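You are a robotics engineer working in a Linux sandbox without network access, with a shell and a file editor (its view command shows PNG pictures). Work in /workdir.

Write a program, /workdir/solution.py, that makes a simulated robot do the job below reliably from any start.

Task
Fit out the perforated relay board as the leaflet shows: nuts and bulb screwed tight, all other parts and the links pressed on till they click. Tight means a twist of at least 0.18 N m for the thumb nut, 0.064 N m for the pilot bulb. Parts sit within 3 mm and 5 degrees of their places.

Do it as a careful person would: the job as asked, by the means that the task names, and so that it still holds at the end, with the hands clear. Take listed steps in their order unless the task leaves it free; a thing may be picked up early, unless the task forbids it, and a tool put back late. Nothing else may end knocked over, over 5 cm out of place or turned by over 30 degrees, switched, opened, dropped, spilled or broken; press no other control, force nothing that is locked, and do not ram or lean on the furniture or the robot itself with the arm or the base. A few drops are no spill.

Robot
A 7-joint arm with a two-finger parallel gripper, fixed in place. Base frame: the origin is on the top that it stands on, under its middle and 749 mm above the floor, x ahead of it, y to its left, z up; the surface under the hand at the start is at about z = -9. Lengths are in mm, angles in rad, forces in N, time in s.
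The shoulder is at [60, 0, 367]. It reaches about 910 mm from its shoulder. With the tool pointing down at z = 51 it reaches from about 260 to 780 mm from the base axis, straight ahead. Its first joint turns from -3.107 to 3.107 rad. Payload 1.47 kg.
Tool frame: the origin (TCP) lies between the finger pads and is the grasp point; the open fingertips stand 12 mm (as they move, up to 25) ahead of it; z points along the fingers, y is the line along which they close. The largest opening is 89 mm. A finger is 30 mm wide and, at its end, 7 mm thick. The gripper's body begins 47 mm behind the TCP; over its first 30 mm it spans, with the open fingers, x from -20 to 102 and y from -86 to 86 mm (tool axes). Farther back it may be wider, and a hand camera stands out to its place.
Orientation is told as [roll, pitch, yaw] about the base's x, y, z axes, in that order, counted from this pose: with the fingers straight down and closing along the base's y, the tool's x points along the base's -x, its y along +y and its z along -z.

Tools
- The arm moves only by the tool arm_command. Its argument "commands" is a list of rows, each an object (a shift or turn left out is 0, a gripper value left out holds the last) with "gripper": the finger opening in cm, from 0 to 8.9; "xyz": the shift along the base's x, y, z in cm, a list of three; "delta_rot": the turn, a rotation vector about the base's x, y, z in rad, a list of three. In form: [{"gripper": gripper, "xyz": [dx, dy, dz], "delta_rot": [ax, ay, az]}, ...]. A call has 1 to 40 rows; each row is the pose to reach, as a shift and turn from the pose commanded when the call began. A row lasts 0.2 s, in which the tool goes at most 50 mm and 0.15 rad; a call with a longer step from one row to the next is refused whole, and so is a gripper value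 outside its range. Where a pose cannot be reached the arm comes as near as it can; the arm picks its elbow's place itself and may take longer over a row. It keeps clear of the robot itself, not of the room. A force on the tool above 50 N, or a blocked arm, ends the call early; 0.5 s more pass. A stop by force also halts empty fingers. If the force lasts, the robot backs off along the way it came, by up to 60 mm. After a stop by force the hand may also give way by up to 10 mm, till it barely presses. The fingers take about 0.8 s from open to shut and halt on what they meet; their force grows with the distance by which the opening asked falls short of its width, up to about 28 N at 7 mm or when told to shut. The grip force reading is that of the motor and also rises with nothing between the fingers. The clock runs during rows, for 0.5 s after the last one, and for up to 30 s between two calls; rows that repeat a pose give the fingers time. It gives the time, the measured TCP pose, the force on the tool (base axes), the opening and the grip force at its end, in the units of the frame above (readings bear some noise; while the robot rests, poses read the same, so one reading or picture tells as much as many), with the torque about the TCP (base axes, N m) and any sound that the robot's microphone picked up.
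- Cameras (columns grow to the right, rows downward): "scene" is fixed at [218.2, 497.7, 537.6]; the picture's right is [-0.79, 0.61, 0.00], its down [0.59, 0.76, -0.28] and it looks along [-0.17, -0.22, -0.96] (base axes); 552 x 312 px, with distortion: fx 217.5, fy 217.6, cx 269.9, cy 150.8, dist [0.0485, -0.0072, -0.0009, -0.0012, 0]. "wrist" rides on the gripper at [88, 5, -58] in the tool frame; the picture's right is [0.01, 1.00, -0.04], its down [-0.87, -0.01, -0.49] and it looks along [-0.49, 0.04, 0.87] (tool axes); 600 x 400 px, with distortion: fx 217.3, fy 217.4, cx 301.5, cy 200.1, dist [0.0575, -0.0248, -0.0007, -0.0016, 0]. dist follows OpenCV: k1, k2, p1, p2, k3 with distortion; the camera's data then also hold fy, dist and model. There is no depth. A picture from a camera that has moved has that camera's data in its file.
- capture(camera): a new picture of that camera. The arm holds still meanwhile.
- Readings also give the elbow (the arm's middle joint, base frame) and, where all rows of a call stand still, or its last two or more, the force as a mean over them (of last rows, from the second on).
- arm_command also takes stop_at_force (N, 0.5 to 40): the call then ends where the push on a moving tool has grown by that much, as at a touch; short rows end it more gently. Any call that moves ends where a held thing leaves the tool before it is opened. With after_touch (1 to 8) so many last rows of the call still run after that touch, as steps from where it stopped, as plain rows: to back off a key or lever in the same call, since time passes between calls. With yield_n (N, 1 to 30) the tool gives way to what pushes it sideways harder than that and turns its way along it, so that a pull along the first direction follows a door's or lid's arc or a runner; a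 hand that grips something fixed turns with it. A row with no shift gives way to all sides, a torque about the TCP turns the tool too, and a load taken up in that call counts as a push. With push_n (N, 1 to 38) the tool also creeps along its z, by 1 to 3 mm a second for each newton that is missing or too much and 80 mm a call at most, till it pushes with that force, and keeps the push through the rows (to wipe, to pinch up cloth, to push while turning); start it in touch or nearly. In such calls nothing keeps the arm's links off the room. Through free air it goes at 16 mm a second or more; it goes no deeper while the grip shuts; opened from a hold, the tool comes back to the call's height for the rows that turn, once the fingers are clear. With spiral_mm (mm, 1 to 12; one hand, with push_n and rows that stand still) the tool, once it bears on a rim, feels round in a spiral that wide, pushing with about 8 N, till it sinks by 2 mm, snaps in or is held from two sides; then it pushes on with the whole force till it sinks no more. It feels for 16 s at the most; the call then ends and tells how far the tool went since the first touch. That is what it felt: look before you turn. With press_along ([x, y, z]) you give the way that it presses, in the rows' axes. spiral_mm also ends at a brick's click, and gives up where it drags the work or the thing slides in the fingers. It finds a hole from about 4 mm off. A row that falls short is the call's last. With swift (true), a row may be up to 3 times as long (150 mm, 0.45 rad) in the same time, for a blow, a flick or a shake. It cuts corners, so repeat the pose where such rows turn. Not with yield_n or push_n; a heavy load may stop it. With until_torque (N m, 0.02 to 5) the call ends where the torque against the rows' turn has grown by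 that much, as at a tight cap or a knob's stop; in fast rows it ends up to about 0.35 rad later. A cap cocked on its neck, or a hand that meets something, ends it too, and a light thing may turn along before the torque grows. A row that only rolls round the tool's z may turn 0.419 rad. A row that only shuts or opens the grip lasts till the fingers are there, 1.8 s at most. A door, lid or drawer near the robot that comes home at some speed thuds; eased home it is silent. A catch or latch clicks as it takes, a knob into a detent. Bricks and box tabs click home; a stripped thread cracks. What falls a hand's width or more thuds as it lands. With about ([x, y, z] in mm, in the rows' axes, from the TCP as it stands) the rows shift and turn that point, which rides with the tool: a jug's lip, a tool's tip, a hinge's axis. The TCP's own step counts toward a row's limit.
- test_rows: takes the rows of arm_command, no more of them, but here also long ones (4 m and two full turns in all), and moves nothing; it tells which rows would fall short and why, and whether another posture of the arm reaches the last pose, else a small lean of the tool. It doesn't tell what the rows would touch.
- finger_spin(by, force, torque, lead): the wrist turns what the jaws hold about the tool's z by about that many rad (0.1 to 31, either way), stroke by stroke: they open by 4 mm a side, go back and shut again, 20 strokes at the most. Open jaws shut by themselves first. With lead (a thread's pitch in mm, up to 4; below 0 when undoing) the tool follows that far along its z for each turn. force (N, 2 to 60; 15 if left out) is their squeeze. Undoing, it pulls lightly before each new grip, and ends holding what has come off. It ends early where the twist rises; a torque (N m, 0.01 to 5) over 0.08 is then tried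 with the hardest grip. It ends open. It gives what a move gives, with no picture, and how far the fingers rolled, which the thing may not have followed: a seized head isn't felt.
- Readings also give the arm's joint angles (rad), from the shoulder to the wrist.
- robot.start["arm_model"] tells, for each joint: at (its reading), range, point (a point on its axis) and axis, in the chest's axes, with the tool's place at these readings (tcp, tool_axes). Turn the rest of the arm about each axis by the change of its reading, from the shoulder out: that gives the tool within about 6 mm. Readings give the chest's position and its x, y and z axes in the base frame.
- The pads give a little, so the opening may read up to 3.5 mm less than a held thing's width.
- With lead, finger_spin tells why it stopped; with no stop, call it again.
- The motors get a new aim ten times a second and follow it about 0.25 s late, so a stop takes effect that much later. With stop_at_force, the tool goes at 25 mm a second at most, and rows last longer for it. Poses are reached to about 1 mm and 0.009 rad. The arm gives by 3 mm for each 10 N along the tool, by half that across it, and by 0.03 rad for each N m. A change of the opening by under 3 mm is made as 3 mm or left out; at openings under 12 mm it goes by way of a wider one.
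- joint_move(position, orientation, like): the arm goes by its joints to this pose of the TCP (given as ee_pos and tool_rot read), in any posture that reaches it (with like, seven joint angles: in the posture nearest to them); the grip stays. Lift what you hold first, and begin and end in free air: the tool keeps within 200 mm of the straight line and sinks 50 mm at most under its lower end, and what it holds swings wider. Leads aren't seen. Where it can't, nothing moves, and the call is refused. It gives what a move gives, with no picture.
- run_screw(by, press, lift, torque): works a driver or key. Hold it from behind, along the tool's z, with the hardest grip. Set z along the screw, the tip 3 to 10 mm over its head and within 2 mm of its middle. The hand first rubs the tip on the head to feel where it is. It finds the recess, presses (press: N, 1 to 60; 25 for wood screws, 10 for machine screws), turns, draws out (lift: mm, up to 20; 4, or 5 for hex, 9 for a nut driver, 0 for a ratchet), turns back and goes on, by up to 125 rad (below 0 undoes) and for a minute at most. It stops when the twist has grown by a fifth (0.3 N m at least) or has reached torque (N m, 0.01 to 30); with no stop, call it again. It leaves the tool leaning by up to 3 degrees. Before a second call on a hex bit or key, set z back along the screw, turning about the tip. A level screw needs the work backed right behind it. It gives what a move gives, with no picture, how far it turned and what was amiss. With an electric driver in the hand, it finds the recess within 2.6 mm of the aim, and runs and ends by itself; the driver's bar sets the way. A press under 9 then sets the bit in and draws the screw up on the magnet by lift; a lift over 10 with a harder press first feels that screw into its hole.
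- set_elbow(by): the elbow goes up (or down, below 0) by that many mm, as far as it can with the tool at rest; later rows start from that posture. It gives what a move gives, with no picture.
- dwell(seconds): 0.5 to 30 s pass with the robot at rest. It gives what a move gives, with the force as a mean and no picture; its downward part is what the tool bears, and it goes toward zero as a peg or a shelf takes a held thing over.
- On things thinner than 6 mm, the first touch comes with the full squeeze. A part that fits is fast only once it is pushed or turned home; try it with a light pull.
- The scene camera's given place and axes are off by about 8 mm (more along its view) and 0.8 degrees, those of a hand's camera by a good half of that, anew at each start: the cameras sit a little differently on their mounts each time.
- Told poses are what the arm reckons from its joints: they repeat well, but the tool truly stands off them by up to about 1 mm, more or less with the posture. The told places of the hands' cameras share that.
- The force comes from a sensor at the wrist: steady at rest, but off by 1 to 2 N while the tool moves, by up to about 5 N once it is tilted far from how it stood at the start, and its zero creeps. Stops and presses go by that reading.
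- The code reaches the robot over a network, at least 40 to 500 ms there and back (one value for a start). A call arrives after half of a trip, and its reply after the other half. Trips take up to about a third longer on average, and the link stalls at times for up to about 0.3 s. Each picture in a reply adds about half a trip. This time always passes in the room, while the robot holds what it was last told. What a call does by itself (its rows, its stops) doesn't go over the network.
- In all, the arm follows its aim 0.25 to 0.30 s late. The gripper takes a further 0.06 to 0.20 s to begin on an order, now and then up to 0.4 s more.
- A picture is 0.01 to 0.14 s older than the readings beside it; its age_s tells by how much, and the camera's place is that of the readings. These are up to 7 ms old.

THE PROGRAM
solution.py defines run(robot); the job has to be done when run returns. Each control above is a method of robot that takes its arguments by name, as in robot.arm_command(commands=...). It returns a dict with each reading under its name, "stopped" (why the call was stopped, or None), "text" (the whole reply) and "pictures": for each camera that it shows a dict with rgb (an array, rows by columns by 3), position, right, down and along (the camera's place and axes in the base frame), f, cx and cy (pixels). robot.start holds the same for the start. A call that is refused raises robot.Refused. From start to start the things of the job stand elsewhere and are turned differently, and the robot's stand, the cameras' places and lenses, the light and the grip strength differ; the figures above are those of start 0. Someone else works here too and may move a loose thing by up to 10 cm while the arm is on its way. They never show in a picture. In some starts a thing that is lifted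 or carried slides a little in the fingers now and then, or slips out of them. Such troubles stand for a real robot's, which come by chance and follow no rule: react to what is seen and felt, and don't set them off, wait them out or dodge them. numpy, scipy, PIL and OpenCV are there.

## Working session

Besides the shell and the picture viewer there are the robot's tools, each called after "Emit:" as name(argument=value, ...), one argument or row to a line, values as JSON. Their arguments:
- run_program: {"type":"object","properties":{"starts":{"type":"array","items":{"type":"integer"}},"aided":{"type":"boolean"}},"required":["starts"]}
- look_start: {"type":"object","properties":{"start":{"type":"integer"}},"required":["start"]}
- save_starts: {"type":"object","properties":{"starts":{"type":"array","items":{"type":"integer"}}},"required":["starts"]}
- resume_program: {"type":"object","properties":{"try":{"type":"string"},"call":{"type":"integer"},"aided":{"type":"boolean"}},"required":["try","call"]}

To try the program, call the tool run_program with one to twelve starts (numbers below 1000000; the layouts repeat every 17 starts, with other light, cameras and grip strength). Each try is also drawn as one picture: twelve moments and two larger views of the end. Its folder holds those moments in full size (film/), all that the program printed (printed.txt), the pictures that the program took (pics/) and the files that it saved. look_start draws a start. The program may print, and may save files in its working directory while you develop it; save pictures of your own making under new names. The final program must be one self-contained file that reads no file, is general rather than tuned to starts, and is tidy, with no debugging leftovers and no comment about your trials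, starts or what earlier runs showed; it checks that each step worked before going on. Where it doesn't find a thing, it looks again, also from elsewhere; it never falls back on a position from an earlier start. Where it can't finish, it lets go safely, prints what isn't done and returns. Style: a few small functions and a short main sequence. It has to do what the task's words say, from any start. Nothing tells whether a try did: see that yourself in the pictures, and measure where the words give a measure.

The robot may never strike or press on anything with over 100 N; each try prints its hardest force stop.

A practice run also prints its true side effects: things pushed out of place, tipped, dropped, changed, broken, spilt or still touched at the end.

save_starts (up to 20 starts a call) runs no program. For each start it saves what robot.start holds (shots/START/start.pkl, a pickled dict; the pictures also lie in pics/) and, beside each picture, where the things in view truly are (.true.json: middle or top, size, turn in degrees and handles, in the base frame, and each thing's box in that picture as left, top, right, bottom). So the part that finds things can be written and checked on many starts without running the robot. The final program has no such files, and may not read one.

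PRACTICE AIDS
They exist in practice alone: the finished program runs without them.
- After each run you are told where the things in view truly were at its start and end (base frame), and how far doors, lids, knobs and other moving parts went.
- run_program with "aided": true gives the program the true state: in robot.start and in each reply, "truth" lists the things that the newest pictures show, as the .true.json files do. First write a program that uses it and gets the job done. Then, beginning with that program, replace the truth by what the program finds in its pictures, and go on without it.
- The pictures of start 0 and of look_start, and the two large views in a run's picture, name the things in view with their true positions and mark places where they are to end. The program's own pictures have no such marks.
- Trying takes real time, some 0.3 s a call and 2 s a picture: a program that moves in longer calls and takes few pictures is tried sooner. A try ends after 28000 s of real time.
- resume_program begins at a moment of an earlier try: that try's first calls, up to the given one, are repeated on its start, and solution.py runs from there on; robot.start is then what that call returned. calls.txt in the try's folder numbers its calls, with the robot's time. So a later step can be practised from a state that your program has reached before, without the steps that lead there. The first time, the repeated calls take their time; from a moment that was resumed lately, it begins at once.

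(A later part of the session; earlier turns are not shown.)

```bash
cd /workdir && cat src/50_arm.py src/55_board.py src/60_bench.py
```

```text
# ---------------------------------------------------------------- the arm

SHOULDER = np.array([60.0, 0.0])
NEAREST = 200.0  # how near the wrist comes to the column
OPEN, RELEASE = 88.0, 2.5  # the widest opening, and how far each finger goes back to let go


def azimuth(point):
    return np.arctan2(*(point[:2] - SHOULDER)[::-1])


def outside(point, least, most=np.inf):
    """The point, moved into that range of distances from the arm's column."""
    offset = point[:2] - SHOULDER
    return np.r_[SHOULDER + unit(offset) * np.clip(norm(offset), least, most), point[2]]


def upright(point, spin=0.0):
    """The tool pointing down at a point, its camera turned by spin from the side away from the arm."""
    return shift(*point[:3]) @ turn(z=azimuth(point) + spin) @ DOWN


def between(start, end, step=45.0, swing=0.14):
    """Poses along the straight way from start to end, one for each row."""
    way, spin = end[:3, 3] - start[:3, 3], rotvec(inv(start) @ end)
    count = int(np.ceil(max(norm(way) / step, norm(spin) / swing, 1e-6)))
    return [shift(*way * k / count) @ start @ turn(*spin * k / count) for k in range(1, count + 1)]


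def path_through(stops):
    return [pose for a, b in zip(stops, stops[1:]) if not np.allclose(a, b, atol=1e-3) for pose in between(a, b)]


class Arm:
    """Moves the tool to absolute poses and keeps the latest readings."""

    def __init__(self, robot):
        self.robot, self.model = robot, robot.start["arm_model"]
        self.chest = shift(*robot.start["chest position"])
        self.mount, self.sounds = np.eye(4), []
        self.read(robot.start)

    def read(self, reply):
        self.reply = reply
        self.pose = shift(*reply["ee_pos"])
        self.pose[:3, :3] = Rotation.from_euler("xyz", reply["tool_rot"]).as_matrix() @ TOOL_ZERO[:3, :3]
        self.gap, self.force = reply["finger_gap"], np.array(reply["wrist_force"])
        self.joints = np.array(reply["joint angles"])
        self.aim, self.free_moves = self.pose, 0
        return reply

    def call(self, control, **arguments):
        reply = getattr(self.robot, control)(**arguments)
        self.sounds += re.findall(r"snap|pop|thud|crack", "".join(re.findall("heard.*", reply["text"])))
        return self.read(reply) if "ee_pos" in reply else reply

    def rows(self, poses, gap=None, **options):
        """Runs through the poses. The commanded pose that rows count from is averaged over the free moves."""
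        for first in range(0, len(poses), 40):
            batch, count = poses[first:first + 40], self.free_moves + 1
            commands = [{"xyz": ((pose - self.aim)[:3, 3] / 10).tolist(), "delta_rot": rotvec(pose @ inv(self.aim)).tolist(),
                         **({} if gap is None else {"gripper": float(np.clip(gap, 0, OPEN)) / 10})} for pose in batch]
            if self.call("arm_command", commands=commands, **options)["stopped"]:
                break
            miss = steps(inv(batch[-1]) @ self.pose)
            if norm(miss[:3]) < 1.8 and norm(miss[3:]) < 0.016:
                self.aim, self.free_moves = batch[-1] @ nudge(miss / min(count + 1, 4)), count
        return self.reply

    def move(self, pose, gap=None, step=45.0, rest=1, **options):
        return self.rows(between(self.aim, pose, step) + [pose] * rest, gap, **options)

    def lower(self, distance, step=1.5, force=4):
        """Goes down until something is touched."""
        return self.rows(between(self.aim, shift(z=-distance) @ self.aim, step), stop_at_force=force)

    def lift(self, distance, gap=None):
        return self.rows(between(self.aim, shift(z=distance) @ self.aim, 8), gap)

    def forward(self, joints):
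        """The tool's pose at these joint angles, and each joint's axis and a point on it."""
        pose, axes, points = self.chest, [], []
        for angle, axis, point in zip(joints - self.model["at"], np.array(self.model["axis"]), np.array(self.model["point"])):
            axes.append(pose[:3, :3] @ axis)
            points.append(apply(pose, point))
            pose = pose @ shift(*point) @ turn(*axis * angle) @ shift(*-point)
        tool = shift(*self.model["tcp"])
        tool[:3, :3] = np.array(self.model["tool_axes"]).T
        return pose @ tool, np.array(axes), np.array(points)

    def posture(self, pose):
        """Joint angles that reach the pose with the elbow high and off the joints' ends, or None."""
        low, high = (np.array(self.model["range"]) + np.outer([.1, .1, .1, .03, .1, .1, .2], [1, -1])).T
        wrist = apply(pose, [0, 0, -247])
        if norm(wrist[:2] - SHOULDER) < NEAREST:
            return None
        side = azimuth(wrist)
        joints = np.array([side, 0.3, 0, 2.2, 0, 0.6, wrap(side - heading(pose))])
        for _ in range(40):
            joints = np.clip(joints, low, high)
            tool, axes, points = self.forward(joints)
            error = np.r_[(pose - tool)[:3, 3] / 300, rotvec(pose @ inv(tool))]
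            if norm(error) < 1e-3:
                return joints
            slopes = np.c_[np.cross(axes, tool[:3, 3] - points) / 300, axes].T
            step = np.linalg.pinv(slopes) @ error
            slopes[:, (joints <= low) & (step < 0) | (joints >= high) & (step > 0)] = 0
            step = slopes.T @ np.linalg.solve(slopes @ slopes.T + 1e-4 * np.eye(6), error)
            joints = joints + step * min(1, 0.4 / norm(step))
        return None

    def raise_elbow(self):
        """Brings the elbow back up, with the tool in place, if it has wandered to the side."""
        wanted = self.posture(self.pose)
        if wanted is not None and norm(self.forward(wanted)[2][3] - self.forward(self.joints)[2][3]) > 70:
            self.call("set_elbow", by=150)

    def crossing(self, pose, height):
        """Poses that lead over to the pose at that height, without winding the wrist past its end."""
        wanted = self.posture(pose)
        if wanted is None:
            raise Trouble("out of reach")
        ends = []
        for end, joints in ((self.aim, self.joints), (pose, wanted)):
            place = outside(np.maximum(end[:3, 3], [-np.inf, -np.inf, height]), NEAREST)
            spin = wrap(heading(end) - azimuth(place) + joints[6]) - joints[6]
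            ends.append(np.r_[place, spin, rotvec(inv(upright(place, spin)) @ end)])
        count = 2 + int(norm((ends[1] - ends[0])[:4] / [90, 90, 90, 0.4]))
        return [upright(outside(stop, NEAREST + 40 * (0 < k < count - 1)), stop[3]) @ turn(*stop[4:])
                for k, stop in enumerate(np.linspace(*ends, count))]

    def travel(self, pose, height, gap=None):
        """Goes up to the height, across, and down to the pose."""
        self.rows(path_through([self.aim, *self.crossing(pose, height), pose]) + [pose] * 2, gap)
        if self.reply["stopped"] or norm((pose - self.pose)[:3, 3]) > 15:
            raise Trouble(f"the arm did not get there ({self.reply['stopped']})")
        self.raise_elbow()

    def look(self):
        return View(self.call("capture", camera="wrist")["pictures"]["wrist"], self.pose, self.gap, self.mount)

    def look_from(self, pose, height):
        self.travel(pose, height, 0)
        return self.look()

# ---------------------------------------------------------------- finding the board

PITCH, HOLES = 6.4, np.array([47, 33])


def spot_board(views):
    """The rough pose of the board's top: the grey rectangle with table all round it."""
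    points = grid(np.arange(-100, 800, 4), np.arange(-700, 700, 4), [5])[:, :, 0]
    near = abs(norm(points[..., :2]) - 370) < 170
    maps = []
    for view in views:
        logs = np.log(view.sample(cv2.GaussianBlur(view.rgb, (0, 0), 1.5), points) + 5)
        logs -= np.nanmedian(logs[near], 0)
        grey = np.clip((logs[..., 2] - logs[..., 0]) / 0.1 - 1, -1, 1)
        maps.append(np.where(logs.mean(2) > -0.6, grey, 0))
    greyness, best = sum(maps).astype(np.float32), (-np.inf,)
    for yaw in np.arange(-PI, 0, 0.03):
        x, y = abs(grid(*[np.arange(-248, 249, 4)] * 2) @ turn(z=yaw)[:2, :2]).transpose(2, 0, 1)
        edge = np.maximum(x - 172, y - 124)
        score = cv2.filter2D(greyness, -1, (edge < -6) - 2.0 * (abs(edge - 20) < 14), borderType=cv2.BORDER_CONSTANT)
        best = max(best, (score.max(), yaw, score.argmax()))
    pose = shift(*points.reshape(-1, 3)[best[2]]) @ turn(z=best[1])
    return pose if inv(pose)[1, 3] < 0 else pose @ turn(z=PI)


def dark_spots(view, plane):
    """The small dark spots that the view shows on a plane, in the plane's x and y."""
    points = grid(np.arange(-200, 200, .8), np.arange(-160, 160, .8), [0])[:, :, 0]
    grey = np.log(view.sample(view.rgb.mean(2), apply(plane, points)) + 10)
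    depth = np.nan_to_num(cv2.GaussianBlur(grey, (0, 0), 3.0) - cv2.GaussianBlur(grey, (0, 0), 1.5))
    i, j = np.nonzero(((depth == ndimage.maximum_filter(depth, 7)) & (depth > 0.015))[1:-1, 1:-1])
    middle = depth[i + 1, j + 1]
    offsets = [(a - b) / (2 * (a + b - 2 * middle) - 1e-9)
               for a, b in ((depth[i, j + 1], depth[i + 2, j + 1]), (depth[i + 1, j], depth[i + 1, j + 2]))]
    return points[i + 1, j + 1, :2] + 0.8 * np.transpose(offsets)


def find_holes(view, plane):
    """The pixels of the board's holes and their places on the board."""
    def pixels(spots):
        return view.project(apply(plane, np.insert(spots, 2, 0, -1)))

    spots = dark_spots(view, plane)
    z = spots @ [1, 1j]
    waves = np.outer(2 * PI / PITCH / np.arange(.8, 1.25, .005), np.exp(1j * np.arange(-.15, .15, .005))).ravel()
    phases = np.outer(waves, z[::4])
    wave = waves[np.argmax(abs(np.exp(1j * phases.real).sum(1)) + abs(np.exp(1j * phases.imag).sum(1)))]
    index = np.c_[(wave * z).real, (wave * z).imag]
    index = (index - np.angle(np.exp(1j * index).sum(0))) / (2 * PI) + 40
    for limit in (0.3, 0.2, 0.15, 0.12):
        good = (norm(index - index.round()) < limit) & (abs(index - 40).max(1) < 39)
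        if good.sum() < 400:
            raise Trouble("the board's holes are not in view")
        warp = cv2.findHomography(spots[good], index[good].round())[0]
        index = cv2.perspectiveTransform(spots[None], warp)[0]
    spots, index = spots[good], index[good].round().astype(int)
    nodes = pixels(cv2.perspectiveTransform(grid(range(81), range(81)), inv(warp)))
    votes = np.float32(-0.3) * (abs(nodes - view.centre) < view.centre - 12).all(2)
    votes[tuple(index.T)] = 1
    counts = cv2.matchTemplate(votes, np.ones(HOLES, np.float32), cv2.TM_CCORR)
    index = index - np.unravel_index(counts.argmax(), counts.shape) - (HOLES - 1) / 2
    inside = (abs(index) < HOLES / 2).all(1)
    return pixels(spots[inside]), np.insert(index[inside] * PITCH, 2, 0, 1)


def board_in_camera(view, plane):
    """The pose of a board of nominal size in the camera's frame."""
    pixels, places = find_holes(view, plane)
    fit = least_squares(lambda step: (view.project(apply(plane @ nudge(step), places)) - pixels).ravel(),
                        np.zeros(6), loss="soft_l1", f_scale=0.2)
    return inv(view.pose) @ plane @ nudge(fit.x)


def calibrate(views, plane, height):
    """The pose of the board's top, the size of all things and the error of the camera's mount."""
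    seen = [board_in_camera(view, plane) for view in views]

    def misfit(x):
        errors = [x[:6] / [5, 5, 5, .01, .01, .01], x[9:11] / 0.001, [(plane[2, 3] + x[8] - height) / 0.2]]
        for view, board in zip(views, seen):
            sized = shift(*board[:3, 3] * x[12]) @ board
            error = inv(plane @ nudge(x[6:12])) @ view.told @ nudge(x) @ sized
            errors += [error[:3, 3] / 0.3, rotvec(error) / 0.0015]
        return np.concatenate(errors)

    fit = least_squares(misfit, np.zeros(13), loss="soft_l1", f_scale=3, x_scale="jac")
    return plane @ nudge(fit.x[6:12]), 1 + fit.x[12], nudge(fit.x)



def find_board(arm):
    """Looks for the board, feels its height and sets the camera right; gives its pose, its size and the table's tint."""
    arm.move(shift(z=max(0, 350 - arm.pose[2, 3])) @ arm.pose)
    sides = np.array([0.8, 0, -0.8]) * np.copysign(1, arm.pose[1, 3])
    board = spot_board([arm.look_from(upright(shift(*SHOULDER) @ turn(z=side) @ [390, 0, 350, 1]), 340) for side in sides])
    views = [arm.look_from(upright(outside(apply(board, (x, 0, 0)), 250), spin) @ turn(y=lean) @ shift(z=-distance), 120)
             for x, spin, lean, distance in ((0, -2.1, .45, 170), (-70, -1.1, 0, 80), (0, 0, -.25, 120),
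                                             (0, 1.1, .45, 170), (70, 2.1, 0, 80))]
    heights = []
    for x in (70, -70):
        arm.travel(upright(apply(board, (x, 20, 55))), 120)
        if not arm.lower(55, step=1)["stopped"]:
            raise Trouble("the board is not where it seemed")
        heights.append(arm.pose[2, 3] - fingertip(arm.gap))
    board, size, arm.mount = calibrate(views, board, np.mean(heights))
    return board, size, table_tint(views, board, size)


# ---------------------------------------------------------------- the bench: where things are, and moving among them

STAND = [box("black", (-165, 139), (-132, 218), (62, 116)), peg("black", 117, -20, 12), peg("black", 100, 0, 62)]
LEAFLET = [Solid("white", [(x, y, z) for x in (-235, 235) for y, z in ((190, 0), (410, 0), (360, 290))])]


@lru_cache(64)
def hand_points(width, slack=0.0, step=4.0):
    """Points of the hand, in the tool's frame, as it opens from a width by the slack on each side."""
    points = []
    for spans, coarse in zip(hand(width), (1, 2, 3, 3, 3, 6)):
        spans[1, 1] += slack
        points.append(grid(*(np.linspace(a, b, 2 + int((b - a) / step / coarse)) for a, b in spans)).reshape(-1, 3))
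    return np.vstack([np.vstack(points) * [1, side, 1] for side in SIDES])


def clearance(points, things, enough, upward=1):
    """How far the points keep from the things, up to enough; room above a thing counts upward times."""
    for solids, pose in things:
        corners = apply(pose, corners_of(solids))
        near = apply(inv(pose), points[((points > corners.min(0) - enough) & (points < corners.max(0) + enough)).all(1)])
        for solid in solids if len(near) else ():
            planes = solid.planes / norm(solid.planes[:, :3] @ pose[:3, :3].T / [1, 1, upward])[:, None]
            enough = min(enough, (near @ planes[:, :3].T + planes[:, 3]).max(1).min())
            if enough <= 0:
                return 0
    return enough


def tilt(pose):
    return np.arccos(np.clip(pose[2, 2], -1, 1))


class Bench:
    """Knows the board and the parts, looks at them and moves the hand among them."""

    def __init__(self, arm, board, size, tint):
        self.arm, self.size, self.tint = arm, size, tint
        self.board, *self.parts = kit(size)
        self.board.pose, self.table = board, board @ shift(z=-BOARD[2])
        self.hold = None

    def things(self, *left_out):
        """The solids and pose of all that stands on the table, without the racks."""
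        known = [part for part in (self.board, *self.parts) if part.pose is not None and part not in left_out]
        return [(STAND, np.eye(4)), (LEAFLET, self.table), *((part.solids, part.pose) for part in known)]

    def racks(self):
        return [([box("wood", *part.rack[:2], np.array([0, part.rack[2]]) - part.rack[3])], part.rack_pose)
                for part in self.parts if part.rack_pose is not None]

    def obstacles(self, *left_out):
        return [([box("wood", 900, 900, (-99, 0))], self.table), *self.things(*left_out), *self.racks()]

    def loose(self):
        return [part for part in self.parts if not part.mounted and not (self.hold and self.hold.part is part)]

    def go(self, pose, gap=None):
        """Travels just high enough for the hand and what it holds to clear everything."""
        points = hand_points(self.arm.gap, max((gap or 0) - self.arm.gap, 0) / 2, 12)
        things = self.obstacles(self.hold and self.hold.part)
        if self.hold:
            points = np.vstack([points, self.hold.points()])
        height = max(self.arm.pose[2, 3], pose[2, 3])
        if norm((pose - self.arm.pose)[:2, 3]) > 120:
            tops = [self.table[2, 3] + part.rack[3] + part.corners[:, 2].max() for part in self.loose()]
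            height = max([height, *np.add(tops, points[:, 2].max() + 12)])
        for height in height + np.arange(0, 200, 15):
            if all(clearance(apply(tool, points), things, 15) >= 15 for tool in path_through(self.arm.crossing(pose, height))):
                break
        self.arm.travel(pose, height, gap)

    def look(self):
        view = self.arm.look()
        read_hues(view, self.board.pose, self.size, self.tint)
        return view

    def look_at(self, point, spin, distance, lean=0.0, back=0.0):
        """Looks at a point from the nearest free pose to the one that is that far above it."""
        points, things = hand_points(self.arm.gap, 0, 12), self.obstacles()
        for rise, inset in sorted(product(range(0, 150, 15), range(0, 200, 20)), key=sum):
            place = outside(point + [0, 0, rise], NEAREST + inset, 730 - inset)
            pose = upright(place, spin) @ turn(y=lean) @ shift(-back, 0, -distance)
            if clearance(apply(pose, points), things, 16) >= 16 and self.arm.posture(pose) is not None:
                self.go(pose)
                return self.look()
        raise Trouble("there is no place to look from")

    def look_down(self, point, side=1):
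        return self.look_at(np.r_[point[:2], self.table[2, 3] + 150], 0.9 * side, 0, 0.35, 65)

    def close_ups(self, part):
        """Views of the part from three sides."""
        length, top = abs(part.corners[:, 0]).max(), apply(part.pose, part.corners)[:, 2].max()
        return [self.look_at(np.r_[apply(part.pose, (k * max(length - 40, 0), 0, 0))[:2], top], 1.8 * k, 45, back=45 - 30 * abs(k))
                for k in np.array([-1, 0, 1]) * np.copysign(1, self.arm.joints[6])]

    def sights(self, views, things):
        """Each view with the depth of what may hide a part in it."""
        return [(view, np.minimum(view.fingers, depth_of(view, things))) for view in views]

    def racked(self, part, pose):
        return bool(part.rack[3]) and not part.mounted and tilt(pose) < 0.3

    def refine(self, part, pose, views):
        """Matches the part to the views and notes its pose; tells how well it fits."""
        standing = not part.mounted and not self.racked(part, pose)
        doubt = np.array([4, 4, .3, .002, .002, .15] if standing else [4, 4, 2, .05, .05, .15])
        doubt[5] *= 1e-3 if part.folds == ROUND else 1
        quality, part.pose = match(self.sights(views, self.things(part) + self.racks()), part.solids, pose, doubt)
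        if self.racked(part, part.pose):
            part.rack_pose = part.pose
        return quality

    def survey(self):
        """Looks over the whole table and finds the loose parts, large ones first."""
        stops = [(side * x, y) for side in SIDES for x, ys in ((220, (-170, -50, 70, 160)), (400, (180, 70, -50, -170)))
                 for y in ys]
        views = [self.look_down(apply(self.table, (x, y, 0)), (-1) ** k) for k, (x, y) in enumerate(stops[:8] + [(0, -150)] + stops[8:])]
        for part in self.loose():
            part.pose = None
        for part in sorted(self.loose(), key=lambda part: round(ConvexHull(part.corners).volume))[::-1]:
            _, pose = search(self.sights(views, self.things()), part.solids, shift(z=part.rack[3]), 2 * PI / part.folds,
                             self.table, (560, 280))
            self.refine(part, pose, sorted(views, key=lambda view: norm((view.pose - pose)[:2, 3]))[:5])

    def seek(self, part):
        """Looks for the part around the place where it was last."""
        ground = shift(*part.pose[:2, 3], self.table[2, 3])
        views = [self.look_down(apply(ground @ turn(z=k * PI / 2), (70, 0, 0)), (-1) ** k) for k in range(4)]
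        _, part.pose = search(self.sights(views, self.things(part)), part.solids, shift(z=part.rack[3]), 2 * PI / part.folds,
                              ground, (170, 170))

    def measure(self, part):
        """Looks closely at the part; tells whether it is where it was thought to be."""
        views, score, pose = self.close_ups(part), 1, part.pose
        if not part.mounted:
            ground = shift(*pose[:2, 3])
            score, pose = search(self.sights(views, self.things(part, self.board)), part.solids, inv(ground) @ pose,
                                 2 * PI, ground, (16, 16))
        return score > 0.3 and self.refine(part, pose, views) > (0.1 if part.mounted else 0.3)

    def locate(self, part):
        """Measures the part, looking for it first nearby and then everywhere if it is gone."""
        for look_again in (lambda: None, lambda: self.seek(part), self.survey):
            look_again()
            if self.measure(part):
                return
        raise Trouble("not found")

    def shows(self, view, part):
        """Whether the view shows the part where it was thought to be, or cannot tell."""
        quality, pose = match(self.sights([view], self.things(part) + self.racks()), part.solids, part.pose,
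                              [2, 2, .1, .001, .001, .01], (2, 1, 1))
        return quality == 0 or quality > 0.15 and norm((pose - part.pose)[:3, 3]) < 3.5

    def check_around(self, part):
        """Makes sure of the loose parts near this one."""
        near = [other for other in self.loose() if other is not part and not other.rack[3]
                and norm((other.pose - part.pose)[:2, 3]) < 170]
        view = self.look_down(part.pose[:3, 3], -np.copysign(1, self.arm.joints[6])) if near else None
        for other in near:
            if not self.shows(view, other):
                self.locate(other)
```

```bash
cd /workdir && cat src/70_plan.py src/80_work.py dev/hook.py dev/x_full.py
```

```text
# ---------------------------------------------------------------- choosing a grip

@dataclass
class Hold:
    """A way to hold a part, with the tool's poses where it is taken and where it is put."""
    part: Part
    width: float
    grasp: np.ndarray  # the tool's pose in the part's frame
    take: np.ndarray
    put: np.ndarray
    slack: float  # how far each finger stands off the part before it is taken

    def points(self):
        """Points of the part's box in the tool's frame."""
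        spans = zip(self.part.corners.min(0), self.part.corners.max(0))
        return apply(inv(self.grasp), grid(*(np.linspace(a, b, 2 + int((b - a) / 20)) for a, b in spans)).reshape(-1, 3))


def strain(tool):
    """How awkward a pose of the tool is for the arm."""
    return 8 * tilt(tool @ DOWN) ** 2 + (wrap(heading(tool) - azimuth(tool[:3, 3])) / 2.4) ** 4


def grasps_of(part, poses):
    """The ways to hold the part with the fingers pointing downward at all the poses: least cost, cost, width and grasp."""
    for rank, (axis, width, point, depth) in enumerate(part.grips):
        for flip, pitch in product((0, PI)[:1 + part.folds % 2], np.radians(range(-180, 180, 6))):
            frame = shift(*point) @ turn(z=flip + (1 - axis) * PI / 2) @ DOWN @ turn(y=pitch)
            leans = np.array([min(tilt(pose @ frame @ DOWN) for pose in choices) for choices in poses])
            for offset, share in product((0, 4, -4, 8, -8, 11, -11), (1, 0.5, 0)) if leans.max() < 1.25 else ():
                cost = 0.4 * rank + (offset / 10) ** 2 + 0.7 * (1 - share) ** 2
                yield cost + 8 * leans @ leans, cost, width, frame @ shift(offset, 0, share * depth - fingertip(width))


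def stance(arm, tools, width, slacks, things, limit):
    """The cheapest of these tool poses that is free and in reach: its cost, the pose and the fingers' slack."""
    best = limit, None, None
    for tool in sorted(tools, key=strain):
        if strain(tool) >= best[0]:
            break
        room, slack = best_of((clearance(apply(tool, hand_points(width, slack)), things, min(slack + 1.5, 6), 4), slack)
                              for slack in slacks)
        cost = strain(tool) + 8 / (room + 1e-9) - 8 / min(max(slacks) + 1.5, 6)
        if room > 1 and cost < best[0] and arm.posture(tool) is not None:
            best = cost, tool, slack
    return best


def plan(bench, part, goals):
    """The best hold that takes the part from where it is to one of the goals, or None."""
    best, limit = None, 30
    things, starts = bench.obstacles(part), part.alike(part.pose)
    for least, cost, width, grasp in sorted(grasps_of(part, (starts, goals)), key=lambda way: way[0]):
        if least >= limit:
            break
        takes = [pose @ grasp for pose in starts]
        takes = [tool for tool in takes if all(abs(tool[:3, 1] @ old[:3, 1]) < 0.95 or norm((tool - old)[:3, 3]) > 6
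                                               for old in part.failed_grasps)]
        take_cost, take, slack = stance(bench.arm, takes, width, (7, 4.5, 2.5), things, limit - cost)
        put_cost, put, _ = stance(bench.arm, [pose @ grasp for pose in goals], width, (RELEASE,), things, limit - cost - take_cost)
        if take is not None and put is not None:
            best, limit = Hold(part, width, grasp, take, put, slack), cost + take_cost + put_cost
    plan.cost = limit
    return best


# ---------------------------------------------------------------- handling the parts

def clear_of(hold):
    """How far the tool must draw back along itself to have the fingertips clear of the part."""
    return fingertip(hold.width) - apply(inv(hold.grasp), hold.part.corners)[:, 2].min()


def check_held(bench):
    hold = bench.hold
    hold.part.pose = bench.arm.pose @ inv(hold.grasp)
    if not max(hold.width - 4.5, 1) < bench.arm.gap < hold.width + 2.5:
        raise Trouble("it is not in the fingers as it should be")


def pick(bench, hold):
    arm, part = bench.arm, hold.part
    above = hold.take @ shift(z=-clear_of(hold) - 8)
    bench.go(above @ shift(z=-22), max(hold.width + 2 * hold.slack, 12))
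    if not bench.shows(bench.look(), part):
        raise Trouble("it has moved")
    arm.move(above, rest=2)
    if arm.move(hold.take, step=3, rest=2, stop_at_force=5)["stopped"] and norm((arm.pose - hold.take)[:3, 3]) > 2:
        part.failed_grasps.append(hold.take)
        arm.move(above, step=8)
        raise Trouble("something is in the fingers' way")
    arm.rows([arm.aim], 0)
    bench.hold, part.mounted = hold, False
    check_held(bench)
    arm.lift(20)
    arm.move(arm.aim @ shift(z=-25))
    check_held(bench)


def height_over(arm, pose):
    return arm.pose[2, 3] - pose[2, 3]


def push(arm, force, **options):
    return arm.rows([arm.aim] * 8, push_n=force, press_along=[0, 0, -1], **options)


def ease(arm):
    """Takes the load off the tool."""
    if arm.force[2] > 4:
        arm.rows([shift(z=0.28 * arm.force[2]) @ arm.aim] * 2)


def enter(bench):
    """Lowers the held part onto its pegs or into its holes, feeling for them if need be; tells whether it seems in."""
    arm, hold = bench.arm, bench.hold
    rim, inside = hold.part.entry
    arm.move(shift(z=rim + 10) @ hold.put, step=8, rest=3)
    arm.lower(rim + 14)
    if height_over(arm, hold.put) > inside and "snap" not in arm.sounds:
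        push(arm, 10, spiral_mm=3.5)
        ease(arm)
    check_held(bench)
    return height_over(arm, hold.put) <= inside


def press_home(arm):
    for force in (14, 24, 36):
        if "snap" not in arm.sounds:
            push(arm, force, yield_n=2)
    ease(arm)
    return "snap" in arm.sounds


def release(bench):
    hold, bench.hold = bench.hold, None
    bench.arm.rows([bench.arm.aim], max(hold.width + 2 * RELEASE, bench.arm.gap + 3))
    bench.arm.move(bench.arm.aim @ shift(z=-clear_of(hold) - 15), step=8)


def screw(bench, part):
    """Turns the part, which stands on its thread, until it is tight."""
    arm, (torque, lead), (_, width, point, depth) = bench.arm, part.thread, part.grips[0]
    tool = upright(np.r_[part.goal[:2, 3], part.pose[2, 3] + point[2] - depth + fingertip(width)])
    bench.go(shift(z=45) @ tool, width + 12)
    arm.move(tool, step=4, rest=2, stop_at_force=5)
    tight = any("twist" in (arm.call("finger_spin", by=25, torque=torque, lead=lead)["stopped"] or "") for _ in range(7))
    arm.lift(50)
    if not tight:
        raise Trouble("it does not get tight")


def mount(bench):
    """Carries the held part to its seat and makes it fast."""
    arm, hold, part = bench.arm, bench.hold, bench.hold.part
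    bench.go(shift(z=part.entry[0] + 20) @ hold.put)
    for _ in range(3):
        check_held(bench)
        arm.sounds.clear()
        inside = enter(bench)
        if press_home(arm) if part.clicks and not part.thread else inside:
            break
        arm.lift(part.entry[0] + 10 - height_over(arm, hold.put))
    else:
        part.failed_grasps.append(hold.take)
        raise Trouble("it does not go on")
    part.pose, part.mounted = shift(z=height_over(arm, hold.put) * bool(part.thread)) @ part.goal, True
    release(bench)
    if part.thread:
        screw(bench, part)
        part.pose = part.goal


def set_down(bench, tool):
    bench.go(shift(z=30) @ tool)
    bench.arm.lower(36)
    bench.hold.part.pose = tool @ inv(bench.hold.grasp)
    release(bench)


def let_go(bench):
    """Puts what is still in the fingers back where it was taken."""
    if bench.hold and bench.arm.gap > 1:
        set_down(bench, bench.hold.take)
    bench.hold = None


def in_place(part):
    middle = (part.corners.min(0) + part.corners.max(0)) / 2
    turned = tilt(inv(part.goal) @ part.pose) if part.folds == ROUND else \
        min(norm(rotvec(inv(goal) @ part.pose)) for goal in part.alike(part.goal))
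    return norm(apply(part.pose, middle) - apply(part.goal, middle)) < 3 and turned < np.radians(5)


def fit(bench, part):
    """Brings a part from wherever it lies to its seat; tells whether that worked."""
    for _ in range(6):
        try:
            let_go(bench)
            bench.check_around(part)
            bench.locate(part)
            hold = plan(bench, part, part.alike(part.goal))
            if hold is None:
                raise Trouble("there is no way to hold it")
            pick(bench, hold)
            mount(bench)
            if not (bench.measure(part) and in_place(part)):
                print(f"{part.name}: not seen in place")
            return True
        except (Trouble, bench.arm.robot.Refused) as trouble:
            print(f"{part.name}: {trouble}")
    return False


def run(robot):
    arm = Arm(robot)
    bench = Bench(arm, *find_board(arm))
    bench.survey()
    for part in bench.parts:
        if not fit(bench, part):
            print("Not done:", part.name)

# ---- dev hooks
import pickle as _pk, time as _tm, os as _os
np.set_printoptions(precision=2, suppress=True, linewidth=220)
_T0 = _tm.time(); TRUTH = {}; _N = [0]
_call = Arm.call
def _note(r):
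    for t in r.get("truth") or []:
        n = t["name"]
        if n == "thumb nut":
            old = [k for k in TRUTH if k.startswith(n)]
            near = [k for k in old if norm(np.subtract(TRUTH[k]["centre"], t["centre"])) < 15]
            n = near[0] if near else n + " %d" % len(old)
        TRUTH[n] = t
_SKIP = ("time_s", "ee_pos", "tool_rot", "wrist_force", "ft_torque", "finger_gap", "finger_force", "joint angles", "elbow", "chest position", "chest axes", "joints allow a turn about the tool's z of")
def _logged(self, control, **a):
    try:
        r = _call(self, control, **a)
    except Exception as e:
        dbg("REFUSED", control, e); raise
    _N[0] += 1
    extra = [l for l in r["text"].split("\n") if l.split(":")[0] not in _SKIP]
    b = " ".join("%s=%s" % (k, v if isinstance(v, (str, bool)) else np.round(v, 2)) if k != "commands" else "n%d %s %s g%s" % (len(v), np.round(np.array(v[-1].get("xyz", 0)) * 10, 1), np.round(v[-1].get("delta_rot", 0), 2), np.round(v[-1].get("gripper", -1), 2)) for k, v in a.items())
    with open("log.txt", "a") as f:
        if "ee_pos" in r:
            print(_N[0], "%.0f" % (_tm.time() - _T0), r["time_s"], control[:7], " ".join(b.split()), "->", *(str(x).replace(",", "") for x in (r["ee_pos"], r["tool_rot"], "F", r["wrist_force"], r["ft_torque"], "g", r["finger_gap"], r["finger_force"], "J", np.round(r["joint angles"], 1).tolist())), "|", r["stopped"] or "", "|", " ; ".join(extra), file=f)
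        else:
            print(_N[0], control, " ; ".join(extra)[:300] if control != "capture" else "", file=f)
    if control == "capture" and a["camera"] == "wrist":
        p = dict(r["pictures"]["wrist"]); p["rgb"] = cv2.imencode(".png", p["rgb"])[1]
        _pk.dump(dict(picture=p, tool=self.pose, gap=self.gap, mount=self.mount, truth=r.get("truth")), open("v%04d.pkl" % _N[0], "wb"))
        _note(r)
    return r
Arm.call = _logged
def dbg(*a):
    with open("log.txt", "a") as f:
        print("   #", *a, file=f)
# ---- dev logging of the full job (truth is only logged, never used)
NM={'rail':'mounting rail','left nut':'thumb nut','right nut':'thumb nut','breaker':'safety breaker','switch':'surface switch','lampholder':'batten lampholder','bulb':'pilot bulb'}
def tn(n): return NM.get(n) or n.replace('relay','overload relay').replace('block','terminal block').replace('link','terminal link').replace('cover','dial cover')
LAST = []; BENCH = []
def f1(a): return "(" + " ".join("%.1f" % x for x in np.ravel(a)) + ")"
def terr(part, pose, frame=None):
    "truth minus pose: shift of the box middle in the frame's axes, yaw, true tilt"
    ts = [t for t in LAST if t["name"] == tn(part.name)]
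    if not ts: return "-"
    c = apply(pose, (part.corners.min(0) + part.corners.max(0)) / 2)
    t = min(ts, key=lambda t: norm(t["centre"] - c)); frame = BENCH[0].board.pose if frame is None else frame
    return f1([*((t["centre"] - c) @ frame[:3, :3]), 0 if part.folds > 9 else np.degrees(wrap((np.radians(t["yaw"]) - heading(pose)) * part.folds) / part.folds), t["tilt"]])
_note0 = _note
def _note(r):
    _note0(r); LAST[:] = r.get("truth") or []
_print = print
def print(*a, **k):
    _print(*a, **k)
    if "file" not in k: dbg("PRINT", *a)
def _wrap(owner, name, before=None, after=None):
    f = owner[name] if isinstance(owner, dict) else getattr(owner, name)
    def g(*a, **k):
        if before: before(*a)
        r = f(*a, **k)
        if after: after(r, *a)
        return r
    owner.__setitem__(name, g) if isinstance(owner, dict) else setattr(owner, name, g)
G_ = globals(); Q_ = {}
def _state(b, part):
    dbg("=====", part.name, "call", _N[0])
    _pk.dump(dict(board=b.board.pose, size=b.size, tint=b.tint, mount=b.arm.mount, parts=[{k: getattr(p, k) for k in ("pose", "rack_pose", "mounted")} for p in b.parts]), open("state%04d.pkl" % _N[0], "wb"))
def _off(part):
    e = inv(part.goal) @ min(part.alike(part.pose), key=lambda p: abs(heading(inv(part.goal) @ p))); return f1([*e[:3, 3], *np.degrees(rotvec(e))])
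_wrap(Bench, "__init__", after=lambda r, b, *a: (BENCH.append(b), dbg("size", b.size, "f", b.arm.robot.start["pictures"].get("wrist", {}).get("f"))))
_wrap(G_, "search", after=lambda r, *a: Q_.update(s=r[0]))
_wrap(G_, "match", after=lambda r, *a: Q_.update(q=r[0], d=norm((r[1] - a[2])[:3, 3])))
_wrap(Bench, "refine", after=lambda r, b, part, *a: dbg("seated" if part.mounted else "refine", part.name, "s%.2f q%.2f d%.1f" % (Q_.get("s", 0), r, Q_["d"]), "terr", terr(part, part.pose), *(("off", _off(part), "true", terr(part, part.goal)) if part.mounted else (f1(part.pose[:3, 3]),))))
_wrap(Bench, "shows", after=lambda r, b, v, part: dbg("shows", part.name, r, "q%.2f d%.1f" % (Q_["q"], Q_["d"]), terr(part, part.pose)))
_wrap(G_, "fit", before=_state)
_wrap(G_, "plan", after=lambda h, b, part, *a: dbg("plan", part.name, h and "c%.1f w%.0f lean %.0f %.0f o%.0f s%.1f" % (plan.cost, h.width, np.degrees(tilt(h.take @ DOWN)), np.degrees(tilt(h.put @ DOWN)), norm(h.grasp[:2, 3]), h.slack)))
def _inhand(b):
    if LAST: b.arm.look(); dbg("inhand", b.hold.part.name, terr(b.hold.part, b.arm.pose @ inv(b.hold.grasp), b.arm.pose)); _pk.dump((b.hold.part.name, b.hold.grasp), open("held%04d.pkl" % _N[0], "wb"))
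_wrap(G_, "enter", before=_inhand)
def _left(what):
    def g(r, arm, *a):
        h = BENCH and BENCH[0].hold
        if h: dbg(what, h.part.name, *a[:what == "push"], "left %.1f" % height_over(arm, h.put), "off", f1(((arm.pose - h.put)[:3, 3] @ BENCH[0].board.pose[:3, :3])[:2]), *arm.sounds)
    return g
_wrap(Arm, "lower", after=_left("touch")); _wrap(G_, "push", after=_left("push"))
```

```bash
cd /workdir && cat src/20_view.py src/30_fit.py src/35_light.py src/37_find.py dev/off.py
```

```text
# ---------------------------------------------------------------- pictures

@lru_cache(8)
def pixel_rays(size, focal, centre, dist):
    """For each pixel, its point at a depth of 1 in the camera's frame."""
    pixels = grid(*map(range, size)).swapaxes(0, 1)
    flat = cv2.undistortPoints(((pixels - centre) / focal).reshape(-1, 1, 2), np.eye(3), dist)
    return np.insert(flat.reshape(pixels.shape), 2, 1, 2).astype(np.float32)


class View:
    """A picture of the hand camera with its lens and pose."""

    def __init__(self, picture, tool=None, gap=None, mount=np.eye(4)):
        self.told = shift(*picture["position"])
        axes = np.array([picture["right"], picture["down"], picture["along"]]).T
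        self.told[:3, :3] = Rotation.from_matrix(axes).as_matrix()
        self.pose, self.tool, self.gap = self.told @ mount, tool, gap
        self.focal = np.array([picture["f"], picture.get("fy", picture["f"])])
        self.centre = np.array([picture["cx"], picture["cy"]])
        self.dist = np.array(picture.get("dist", np.zeros(5)), float)
        self.rgb = np.asarray(picture["rgb"], np.float32)
        self.size = self.rgb.shape[1::-1]
        self.rays = pixel_rays(self.size, *map(tuple, (self.focal, self.centre, self.dist)))
        self.hues = self.least_misfit = None

    @cached_property
    def fingers(self):
        """The depth of the fingers, drawn a little large, at each pixel."""
        half = [box("black", *spans) for spans in hand(self.gap)[:4] + [(-1, 1.5), (-0.7, 2), (0, 1.5)]]
        return depth_of(self, [(half, self.tool @ np.diag([1, side, 1, 1])) for side in SIDES])

    def project(self, points):
        """The pixels of points; those outside the lens's field land far off the picture."""
        local = (points - self.pose[:3, 3]) @ self.pose[:3, :3]
        x, y = np.moveaxis(local[..., :2] / np.maximum(local[..., 2:], 1.0), -1, 0)
        k1, k2, p1, p2, k3 = self.dist
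        r = np.minimum(x * x + y * y, 1.1 * np.sum((self.centre / self.focal) ** 2))
        gain = 1 + r * (k1 + r * (k2 + r * k3)) + np.clip(2 * (p1 * y + p2 * x), -0.1, 0.1)
        return np.stack([x * gain + p2 * r, y * gain + p1 * r], -1) * self.focal + self.centre

    def sample(self, image, points, fine=1, beyond=np.nan):
        """What an image of this view holds at a grid of points, made that many times finer."""
        pixels = cv2.resize(np.float32(np.clip(self.project(points), -9999, 9999)), None, fx=fine, fy=fine)
        return cv2.remap(image, pixels, None, cv2.INTER_LINEAR, borderValue=(beyond,) * 4)


def smooth(image, sigma):
    return cv2.GaussianBlur(np.asarray(image, np.float32), (0, 0), sigma).reshape(image.shape)


def spread(image, known, sigma):
    """The image made up from its known pixels alone, near ones first."""
    both = np.dstack([image * known[..., None], known])
    both = smooth(both, sigma) + 0.01 * smooth(both, 3 * sigma) + 1e-5 * both.mean((0, 1)) + 1e-20
    return both[..., :-1] / both[..., -1:]


def frame_of(view, solids, pose, margin):
    """The corners of the picture's part that holds the solids."""
    pixels = view.project(apply(pose, corners_of(solids)))
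    return np.clip([pixels.min(0) - margin, pixels.max(0) + margin + 1], 0, view.size).astype(int)


def window(frame):
    return np.s_[frame[0][1]:frame[1][1], frame[0][0]:frame[1][0]]


def draw(view, solids, pose, frame, fine=1):
    """The depth, colour number and normal of the solids in a frame of the view, at fine samples a pixel."""
    camera = inv(pose) @ view.pose
    rays = cv2.resize(view.rays[window(frame)], None, fx=fine, fy=fine) @ camera[:3, :3].T
    depth, colours, normals = np.full(rays.shape[:2], np.inf), np.full(rays.shape[:2], -1), np.zeros(rays.shape)
    for solid in solids:
        patch = window((np.clip(frame_of(view, [solid], pose, 3), *frame) - frame[0]) * fine)
        length, normal = solid.hit(camera[:3, 3], rays[patch])
        nearer = length < depth[patch]
        depth[patch][nearer], normals[patch][nearer] = length[nearer], normal[nearer]
        colours[patch][nearer] = list(COLOURS).index(solid.colour)
    return depth, colours, normals


def depth_of(view, things):
    """The depth at each pixel of the nearest of these pairs of solids and pose."""
    depth = np.full(view.size[::-1], np.inf, np.float32)
    for solids, pose in things:
        frame = frame_of(view, solids, pose, 3)
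        if np.ptp(frame, axis=0).all():
            depth[window(frame)] = np.minimum(depth[window(frame)], draw(view, solids, pose, frame)[0])
    return depth


# ---------------------------------------------------------------- matching shapes to pictures

def paint(view, front, solids, pose, blur):
    """The solids painted into a frame of the view, in the shades that fit the picture best.

    Front is the depth of all other things. Gives None where too little shows.
    """
    frame = frame_of(view, solids, pose, 6 + 3 * blur)
    patch, size = window(frame), frame[1] - frame[0]
    if size.min() < 8:
        return None
    fine = int(np.clip(250 / np.sqrt(size.prod()), 1, 4))
    depth, colours, normals = draw(view, solids, pose, frame, fine)
    layers = [np.isfinite(depth), np.nan_to_num(depth, posinf=0)]
    lights = np.dstack([np.ones(depth.shape), normals / 2, grid(*(np.linspace(-.5, .5, n) for n in depth.shape))])
    layers += [lights * (colours == colour)[..., None] for colour in np.unique(colours[colours >= 0])]
    layers = np.dstack(layers).astype(np.float32).reshape(size[1], fine, size[0], fine, -1).mean((1, 3))
    inside = layers[..., 0] > 0
    depth = spread(layers[..., 1:2] / (layers[..., :1] + 1e-9), inside, 3)
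    clear = front[patch] > depth[..., 0] - 1
    away = ndimage.distance_transform_edt(~inside)
    used = (away < 2 + 2 * blur) & (smooth(clear, blur) > 0.9)
    if (inside & used).sum() < 8:
        return None
    photo = np.sqrt(128 * (view.rgb[patch] + 6))
    ground = spread(photo, (away > 1.5 + blur) & clear, 2 + blur)
    layers = smooth(layers, np.hypot(blur, 0.7))
    model, real = ground * (1 - layers[..., :1]), smooth(photo, blur)
    basis = layers[used][:, 2:].astype(float)
    shades = np.linalg.solve(basis.T @ basis + 0.01 * np.eye(basis.shape[1]), basis.T)
    model += layers[..., 2:] @ (shades @ (real - model)[used])
    edges = [np.stack(np.gradient(image, axis=(1, 0)), -1)[used] for image in (model, real)]
    points = apply(inv(pose) @ view.pose, (view.rays[patch] * depth)[used])
    return points, (real - model)[used], edges, ground[used], basis, shades


def compare(view, front, solids, pose, blur):
    """Normal equations for the nudge that makes the solids match the picture; the edges explained, and all edges."""
    painting = paint(view, front, solids, pose, blur)
    if painting is None:
        return np.zeros((7, 7)), np.zeros(2)
    points, errors, (drawn, seen), ground, basis, shades = painting
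    pixels = [view.project(apply(pose @ nudge(step), points)) for step in 1e-3 * np.eye(7, 6)]
    terms = np.dstack([drawn @ (1e3 * (np.dstack(pixels[:6]) - pixels[6][..., None])), errors])
    terms -= np.tensordot(basis, np.tensordot(shades, terms, 1), 1)
    shadow = unit(ground)[..., None]
    terms -= 0.6 * shadow * (shadow * terms).sum(1, keepdims=True)
    error = norm(terms[..., 6])
    terms = (terms / np.hypot(error, 2 * np.median(error) + 1)[:, None, None]).reshape(-1, 7)
    explained = 1 - np.sum((seen - drawn) ** 2) / np.sum(seen ** 2 + 1e-9)
    return terms.T @ terms / (2 + 6 * blur ** 2), np.array([explained, 1]) * len(points) ** 0.5


def match(sights, solids, pose, doubt, blurs=(3, 2, 2, 1.5, 1, 1, .7, .7, 1)):
    """How well the solids explain the sights, and their refined pose; doubt limits its six ways to move."""
    total, stiffness = np.zeros(6), 1 / np.square(doubt)
    for blur in blurs:
        sums, edges = map(sum, zip(*(compare(*sight, solids, pose @ nudge(total), blur) for sight in sights)))
        total -= np.linalg.solve(sums[:6, :6] + np.diag(stiffness), sums[:6, 6] + stiffness * total)
    return edges[0] / (edges[1] + 1e-9), pose @ nudge(total)


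# ---------------------------------------------------------------- telling colours apart

TONE = np.float32([(1 / 3, 1 / 3, 1 / 3), (.707, 0, -.707), (-.408, .816, -.408)])


def hues_of(rgb):
    """Log brightness and two colour contrasts."""
    light = np.float32(rgb).mean(-1, keepdims=True) + 6
    return np.concatenate([np.log(light), np.float32(rgb) @ TONE[1:].T / light], -1)


def commonest(logs):
    """The densest cluster among the logs of colours."""
    logs = logs[::1 + len(logs) // 600]
    alike = norm((logs - logs[:, None]) @ TONE.T / [0.4, 0.04, 0.03]) < 1
    return np.median(logs[alike[alike.sum(1).argmax()]], 0)


def ground_in(view, board, size):
    """Which pixels look at the board's top, and which at the table around it."""
    camera = inv(board) @ view.pose
    rays = view.rays @ camera[:3, :3].T
    x, y, _ = np.moveaxis(camera[:3, 3] - rays * camera[2, 3] / np.minimum(rays[..., 2:], -0.01), -1, 0)
    edge = np.where(np.isinf(view.fingers), np.maximum(abs(x) - BOARD[0] * size, abs(y) - BOARD[1] * size), 1)
    return edge < 0, (edge > 15) & (abs(x) < 600) & (y > -260) & (y < np.where(abs(x) < 250, 190, 260))


def table_tint(views, board, size):
    """The log of the table's colour against the board's."""
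    differences = []
    for view in views:
        logs = np.log(smooth(view.rgb, 2) + 6)
        on_board, on_table = ground_in(view, board, size)
        near = ndimage.distance_transform_edt(~on_board) < view.focal[0] / 2
        differences.append(commonest(logs[on_table & near]) - commonest(logs[on_board]))
    return np.median(differences, 0)


def misfit(seen, hue, looseness=1):
    """Minus the log of how likely a surface of that hue is to look as seen."""
    way, strength = unit(hue[..., 1:] + np.float32([0.001, 0])), looseness * norm(hue[..., 1:])
    light, u, v = np.moveaxis(seen - hue, -1, 0)
    along, across = np.hypot(0.06, 0.3 * strength), np.hypot(0.035, 0.14 * strength)
    squares = (light / 0.3) ** 2 + ((u * way[..., 0] + v * way[..., 1]) / along) ** 2
    return (squares + ((v * way[..., 0] - u * way[..., 1]) / across) ** 2 + np.log(along * across / 0.002)) / 2


def read_hues(view, board, size, tint):
    """Gives the view its hues, with the light taken out by what the table and the board show of it."""
    on_board, on_table = ground_in(view, board, size)
    ground = np.float32(np.where(on_board[..., None], 0, tint) + np.log(106))
    light = (np.log(smooth(view.rgb, 2) + 6) - ground)[2::4, 2::4]
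    known = (on_board | on_table)[2::4, 2::4]
    known &= norm((light - commonest(light[known])) @ TONE.T / [0.8, 0.08, 0.05]) < 1
    light = cv2.resize(spread(light, known, view.focal[0] / 30), view.size)
    view.hues = hues_of((smooth(view.rgb, 0.6) + 6) / np.exp(light) - 6)
    misfits = [misfit(view.hues, hues_of(rgb)) - 0.7 * (name == "wood") for name, rgb in COLOURS.items()]
    misfits.append(misfit(view.hues, hues_of(np.exp(ground - 0.1) - 6), 0.4) - 1)
    view.least_misfit = np.minimum(np.min(misfits, 0), 5)


def likeness(view, colour):
    """For each pixel, how well this colour explains it against the best of all colours and the ground."""
    return np.exp(view.least_misfit - misfit(view.hues, hues_of(COLOURS[colour])))


# ---------------------------------------------------------------- finding parts by their colours

CELL = 2.0


def marks_of(solids, rest):
    """What a shape shows from above: for each colour its weight and points, and last the points just beside it."""
    half, sky = int(norm(apply(rest, corners_of(solids))[:, :2]).max()) + 8, 1e5
    view = View({"position": (0, 0, sky), "right": (1, 0, 0), "down": (0, -1, 0), "along": (0, 0, -1),
                 "f": sky, "cx": half, "cy": half, "rgb": np.zeros((2 * half, 2 * half))})
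    depth, colours, _ = draw(view, solids, rest, np.array([(0, 0), view.size]))
    away, nearest = ndimage.distance_transform_edt(colours < 0, return_indices=True)
    points = apply(view.pose, view.rays * depth[tuple(nearest)][..., None])
    areas = np.bincount(colours[colours >= 0])
    patches = [(colour, colours == colour) for colour in np.argsort(-areas) if areas[colour] > 30]
    marks = []
    for colour, patch in patches + [(patches[0][0], abs(away - 4.5) < 1)]:
        inset = ndimage.distance_transform_edt(patch)
        spots = np.random.default_rng(0).permutation(points[inset >= min(2, inset.max() / 2)])[:40]
        marks.append((list(COLOURS)[colour], areas[colour] ** 0.25, spots))
    return marks


def evidence(sights, colour, layers):
    """How much of a colour the sights show at each of these grids of points, trusting steep rays most."""
    sums = 0
    for view, front in sights:
        weight = np.maximum(-unit(view.rays) @ np.float32(view.pose[2, :3]), 0) ** 4 * (smooth(np.isinf(front), 1) > 0.95)
        image = np.dstack([likeness(view, colour) * weight, weight])
        sums += np.array([view.sample(image, points, 4, 0) for points in layers])
    return sums[..., 0] / np.maximum(sums[..., 1], 0.3 * min(len(sights), 4))


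def search(sights, solids, rest, yaws, ground, reach):
    """The score and pose of the best place for a shape that rests on the ground, within reach of its origin."""
    colours, weights, spots = zip(*marks_of(solids, rest))
    radius = norm(spots[-1][:, :2]).max()
    counts = np.ceil((np.array(reach) + radius) / (4 * CELL)) + 2
    nodes = grid(*(np.arange(-count, count + 1) * 4 * CELL for count in counts), [0])[:, :, 0]
    cells = cv2.resize(nodes, None, fx=4, fy=4).reshape(-1, 3)
    heights, levels = zip(*(np.unique((points[:, 2] / 3).round() * 3, return_inverse=True) for points in spots))
    stacks = [evidence(sights, colour, [apply(ground @ shift(z=z), nodes) for z in zs]) for colour, zs in zip(colours, heights)]
    stacks[-1] = 1 - stacks[-1]
    promise = smooth(stacks[0][np.bincount(levels[0]).argmax()], min(radius, 30) / CELL / 2).ravel() + 1e-6
    promise *= (abs(cells[:, :2]) <= reach).all(1)
    places = np.flatnonzero(promise > 0.3 * promise.max())
    found = []
    for yaw in np.arange(0, yaws, min(2.5 / radius, 0.15)):
        scores = 0
        for weight, points, level, stack in zip(weights, spots, levels, stacks):
            offsets = np.c_[level, (apply(turn(z=yaw), points)[:, :2] / CELL).round()] @ stack.strides // stack.itemsize
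            scores += weight / sum(weights) * np.log(stack.take(offsets.astype(int)[:, None] + places).mean(0) + 0.03)
        found.append((np.exp(scores.max()), ground @ shift(*cells[places[scores.argmax()]]) @ turn(z=yaw) @ rest))
    return best_of(found)
import glob,pickle,os,sys,json,time
sys.path.insert(0,'/workdir')
from tmp.mont import mont
for _f in sorted(glob.glob('/workdir/src/*.py')):
    exec(compile(open(_f).read(),_f,'exec'),globals())
np.set_printoptions(precision=2,suppress=True,linewidth=200)
def loadv(f,mount=None):
    d=pickle.load(open(f,'rb')); p=dict(d['picture']); p['rgb']=cv2.imdecode(p['rgb'],1)
    v=View(p,d['tool'],d['gap'],d['mount'] if mount is None else mount); v.truth=d['truth']; v.file=f; return v
def views(run,mount=None): return [loadv(f,mount) for f in sorted(glob.glob(f'/workdir/runs/{run}/v*.pkl'))]
def bgr(im,gain=1.3): return np.clip(im[...,::-1]*gain,0,255).astype(np.uint8).copy()
def ortho(v,pose,xs,ys,z=0,img=None):
    "picture with X to the right and Y up"
    P=grid(xs,ys[::-1],[z])[:,:,0].transpose(1,0,2)
    uv=v.project(apply(pose,P)).astype(np.float32)
    return cv2.remap(v.rgb if img is None else img,uv[...,0],uv[...,1],cv2.INTER_CUBIC)
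def cal(run):
    B,s,M=pickle.load(open(f'/workdir/runs/{run}/cal.pkl','rb'))
    return B,(s*6.8/6.4 if run[:3]=='011' else s),M
def truth(run): return pickle.load(open(f'/workdir/runs/{run}/truth.pkl','rb'))
def tpose(t): return shift(*t['centre'][:2],t['foot_top_z'][0])@turn(z=np.radians(t['yaw']))
def views005():
    M=cal('011_start12')[2]; v0=views('011_start12')[0]; cam=inv(v0.tool)@v0.told; out=[]
    for f in sorted(glob.glob('/workdir/runs/005_start12/pics/*wrist.png'))[1:]:
        p=json.load(open(f[:-3]+'json')); p['rgb']=cv2.imread(f)[...,::-1]; v=View(p,None,88.9,M); v.tool=v.told@inv(cam); out.append(v)
    return out
def ray(v,uv):
    K=np.array([[v.focal[0],0,v.centre[0]],[0,v.focal[1],v.centre[1]],[0,0,1]])
    n=cv2.undistortPoints(np.array(uv,float).reshape(1,1,2),K,v.dist).ravel()
    return unit(v.pose[:3,:3]@[*n,1])
def tri(vs,uvs):
    A=np.zeros((3,3));b=np.zeros(3)
    for c,u in zip(vs,uvs):
        d=ray(c,u);M=np.eye(3)-np.outer(d,d);A+=M;b+=M@c.pose[:3,3]
    return np.linalg.solve(A,b)
def scaled(solids,s): return [Solid(o.colour,o.corners*s) for o in solids]
def tpose2(n,t,s=1): return tpose(t)@shift(y=-7.6*s if 'relay' in n else 0)
def wire(im,v,S,P,c=(0,255,255)):
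    for o in S:
        h=ConvexHull(o.corners)
        for i,sx in enumerate(h.simplices):
            for k in range(3):
                if h.equations[i,:3]@h.equations[h.neighbors[i,k],:3]<.9:
                    a,b=o.corners[np.delete(sx,k)]; u=v.project(apply(P,np.linspace(a,b,12))); 
                    if abs(u).max()<3000: cv2.polylines(im,[np.int32(u*16)],False,c,1,cv2.LINE_AA,4)
```

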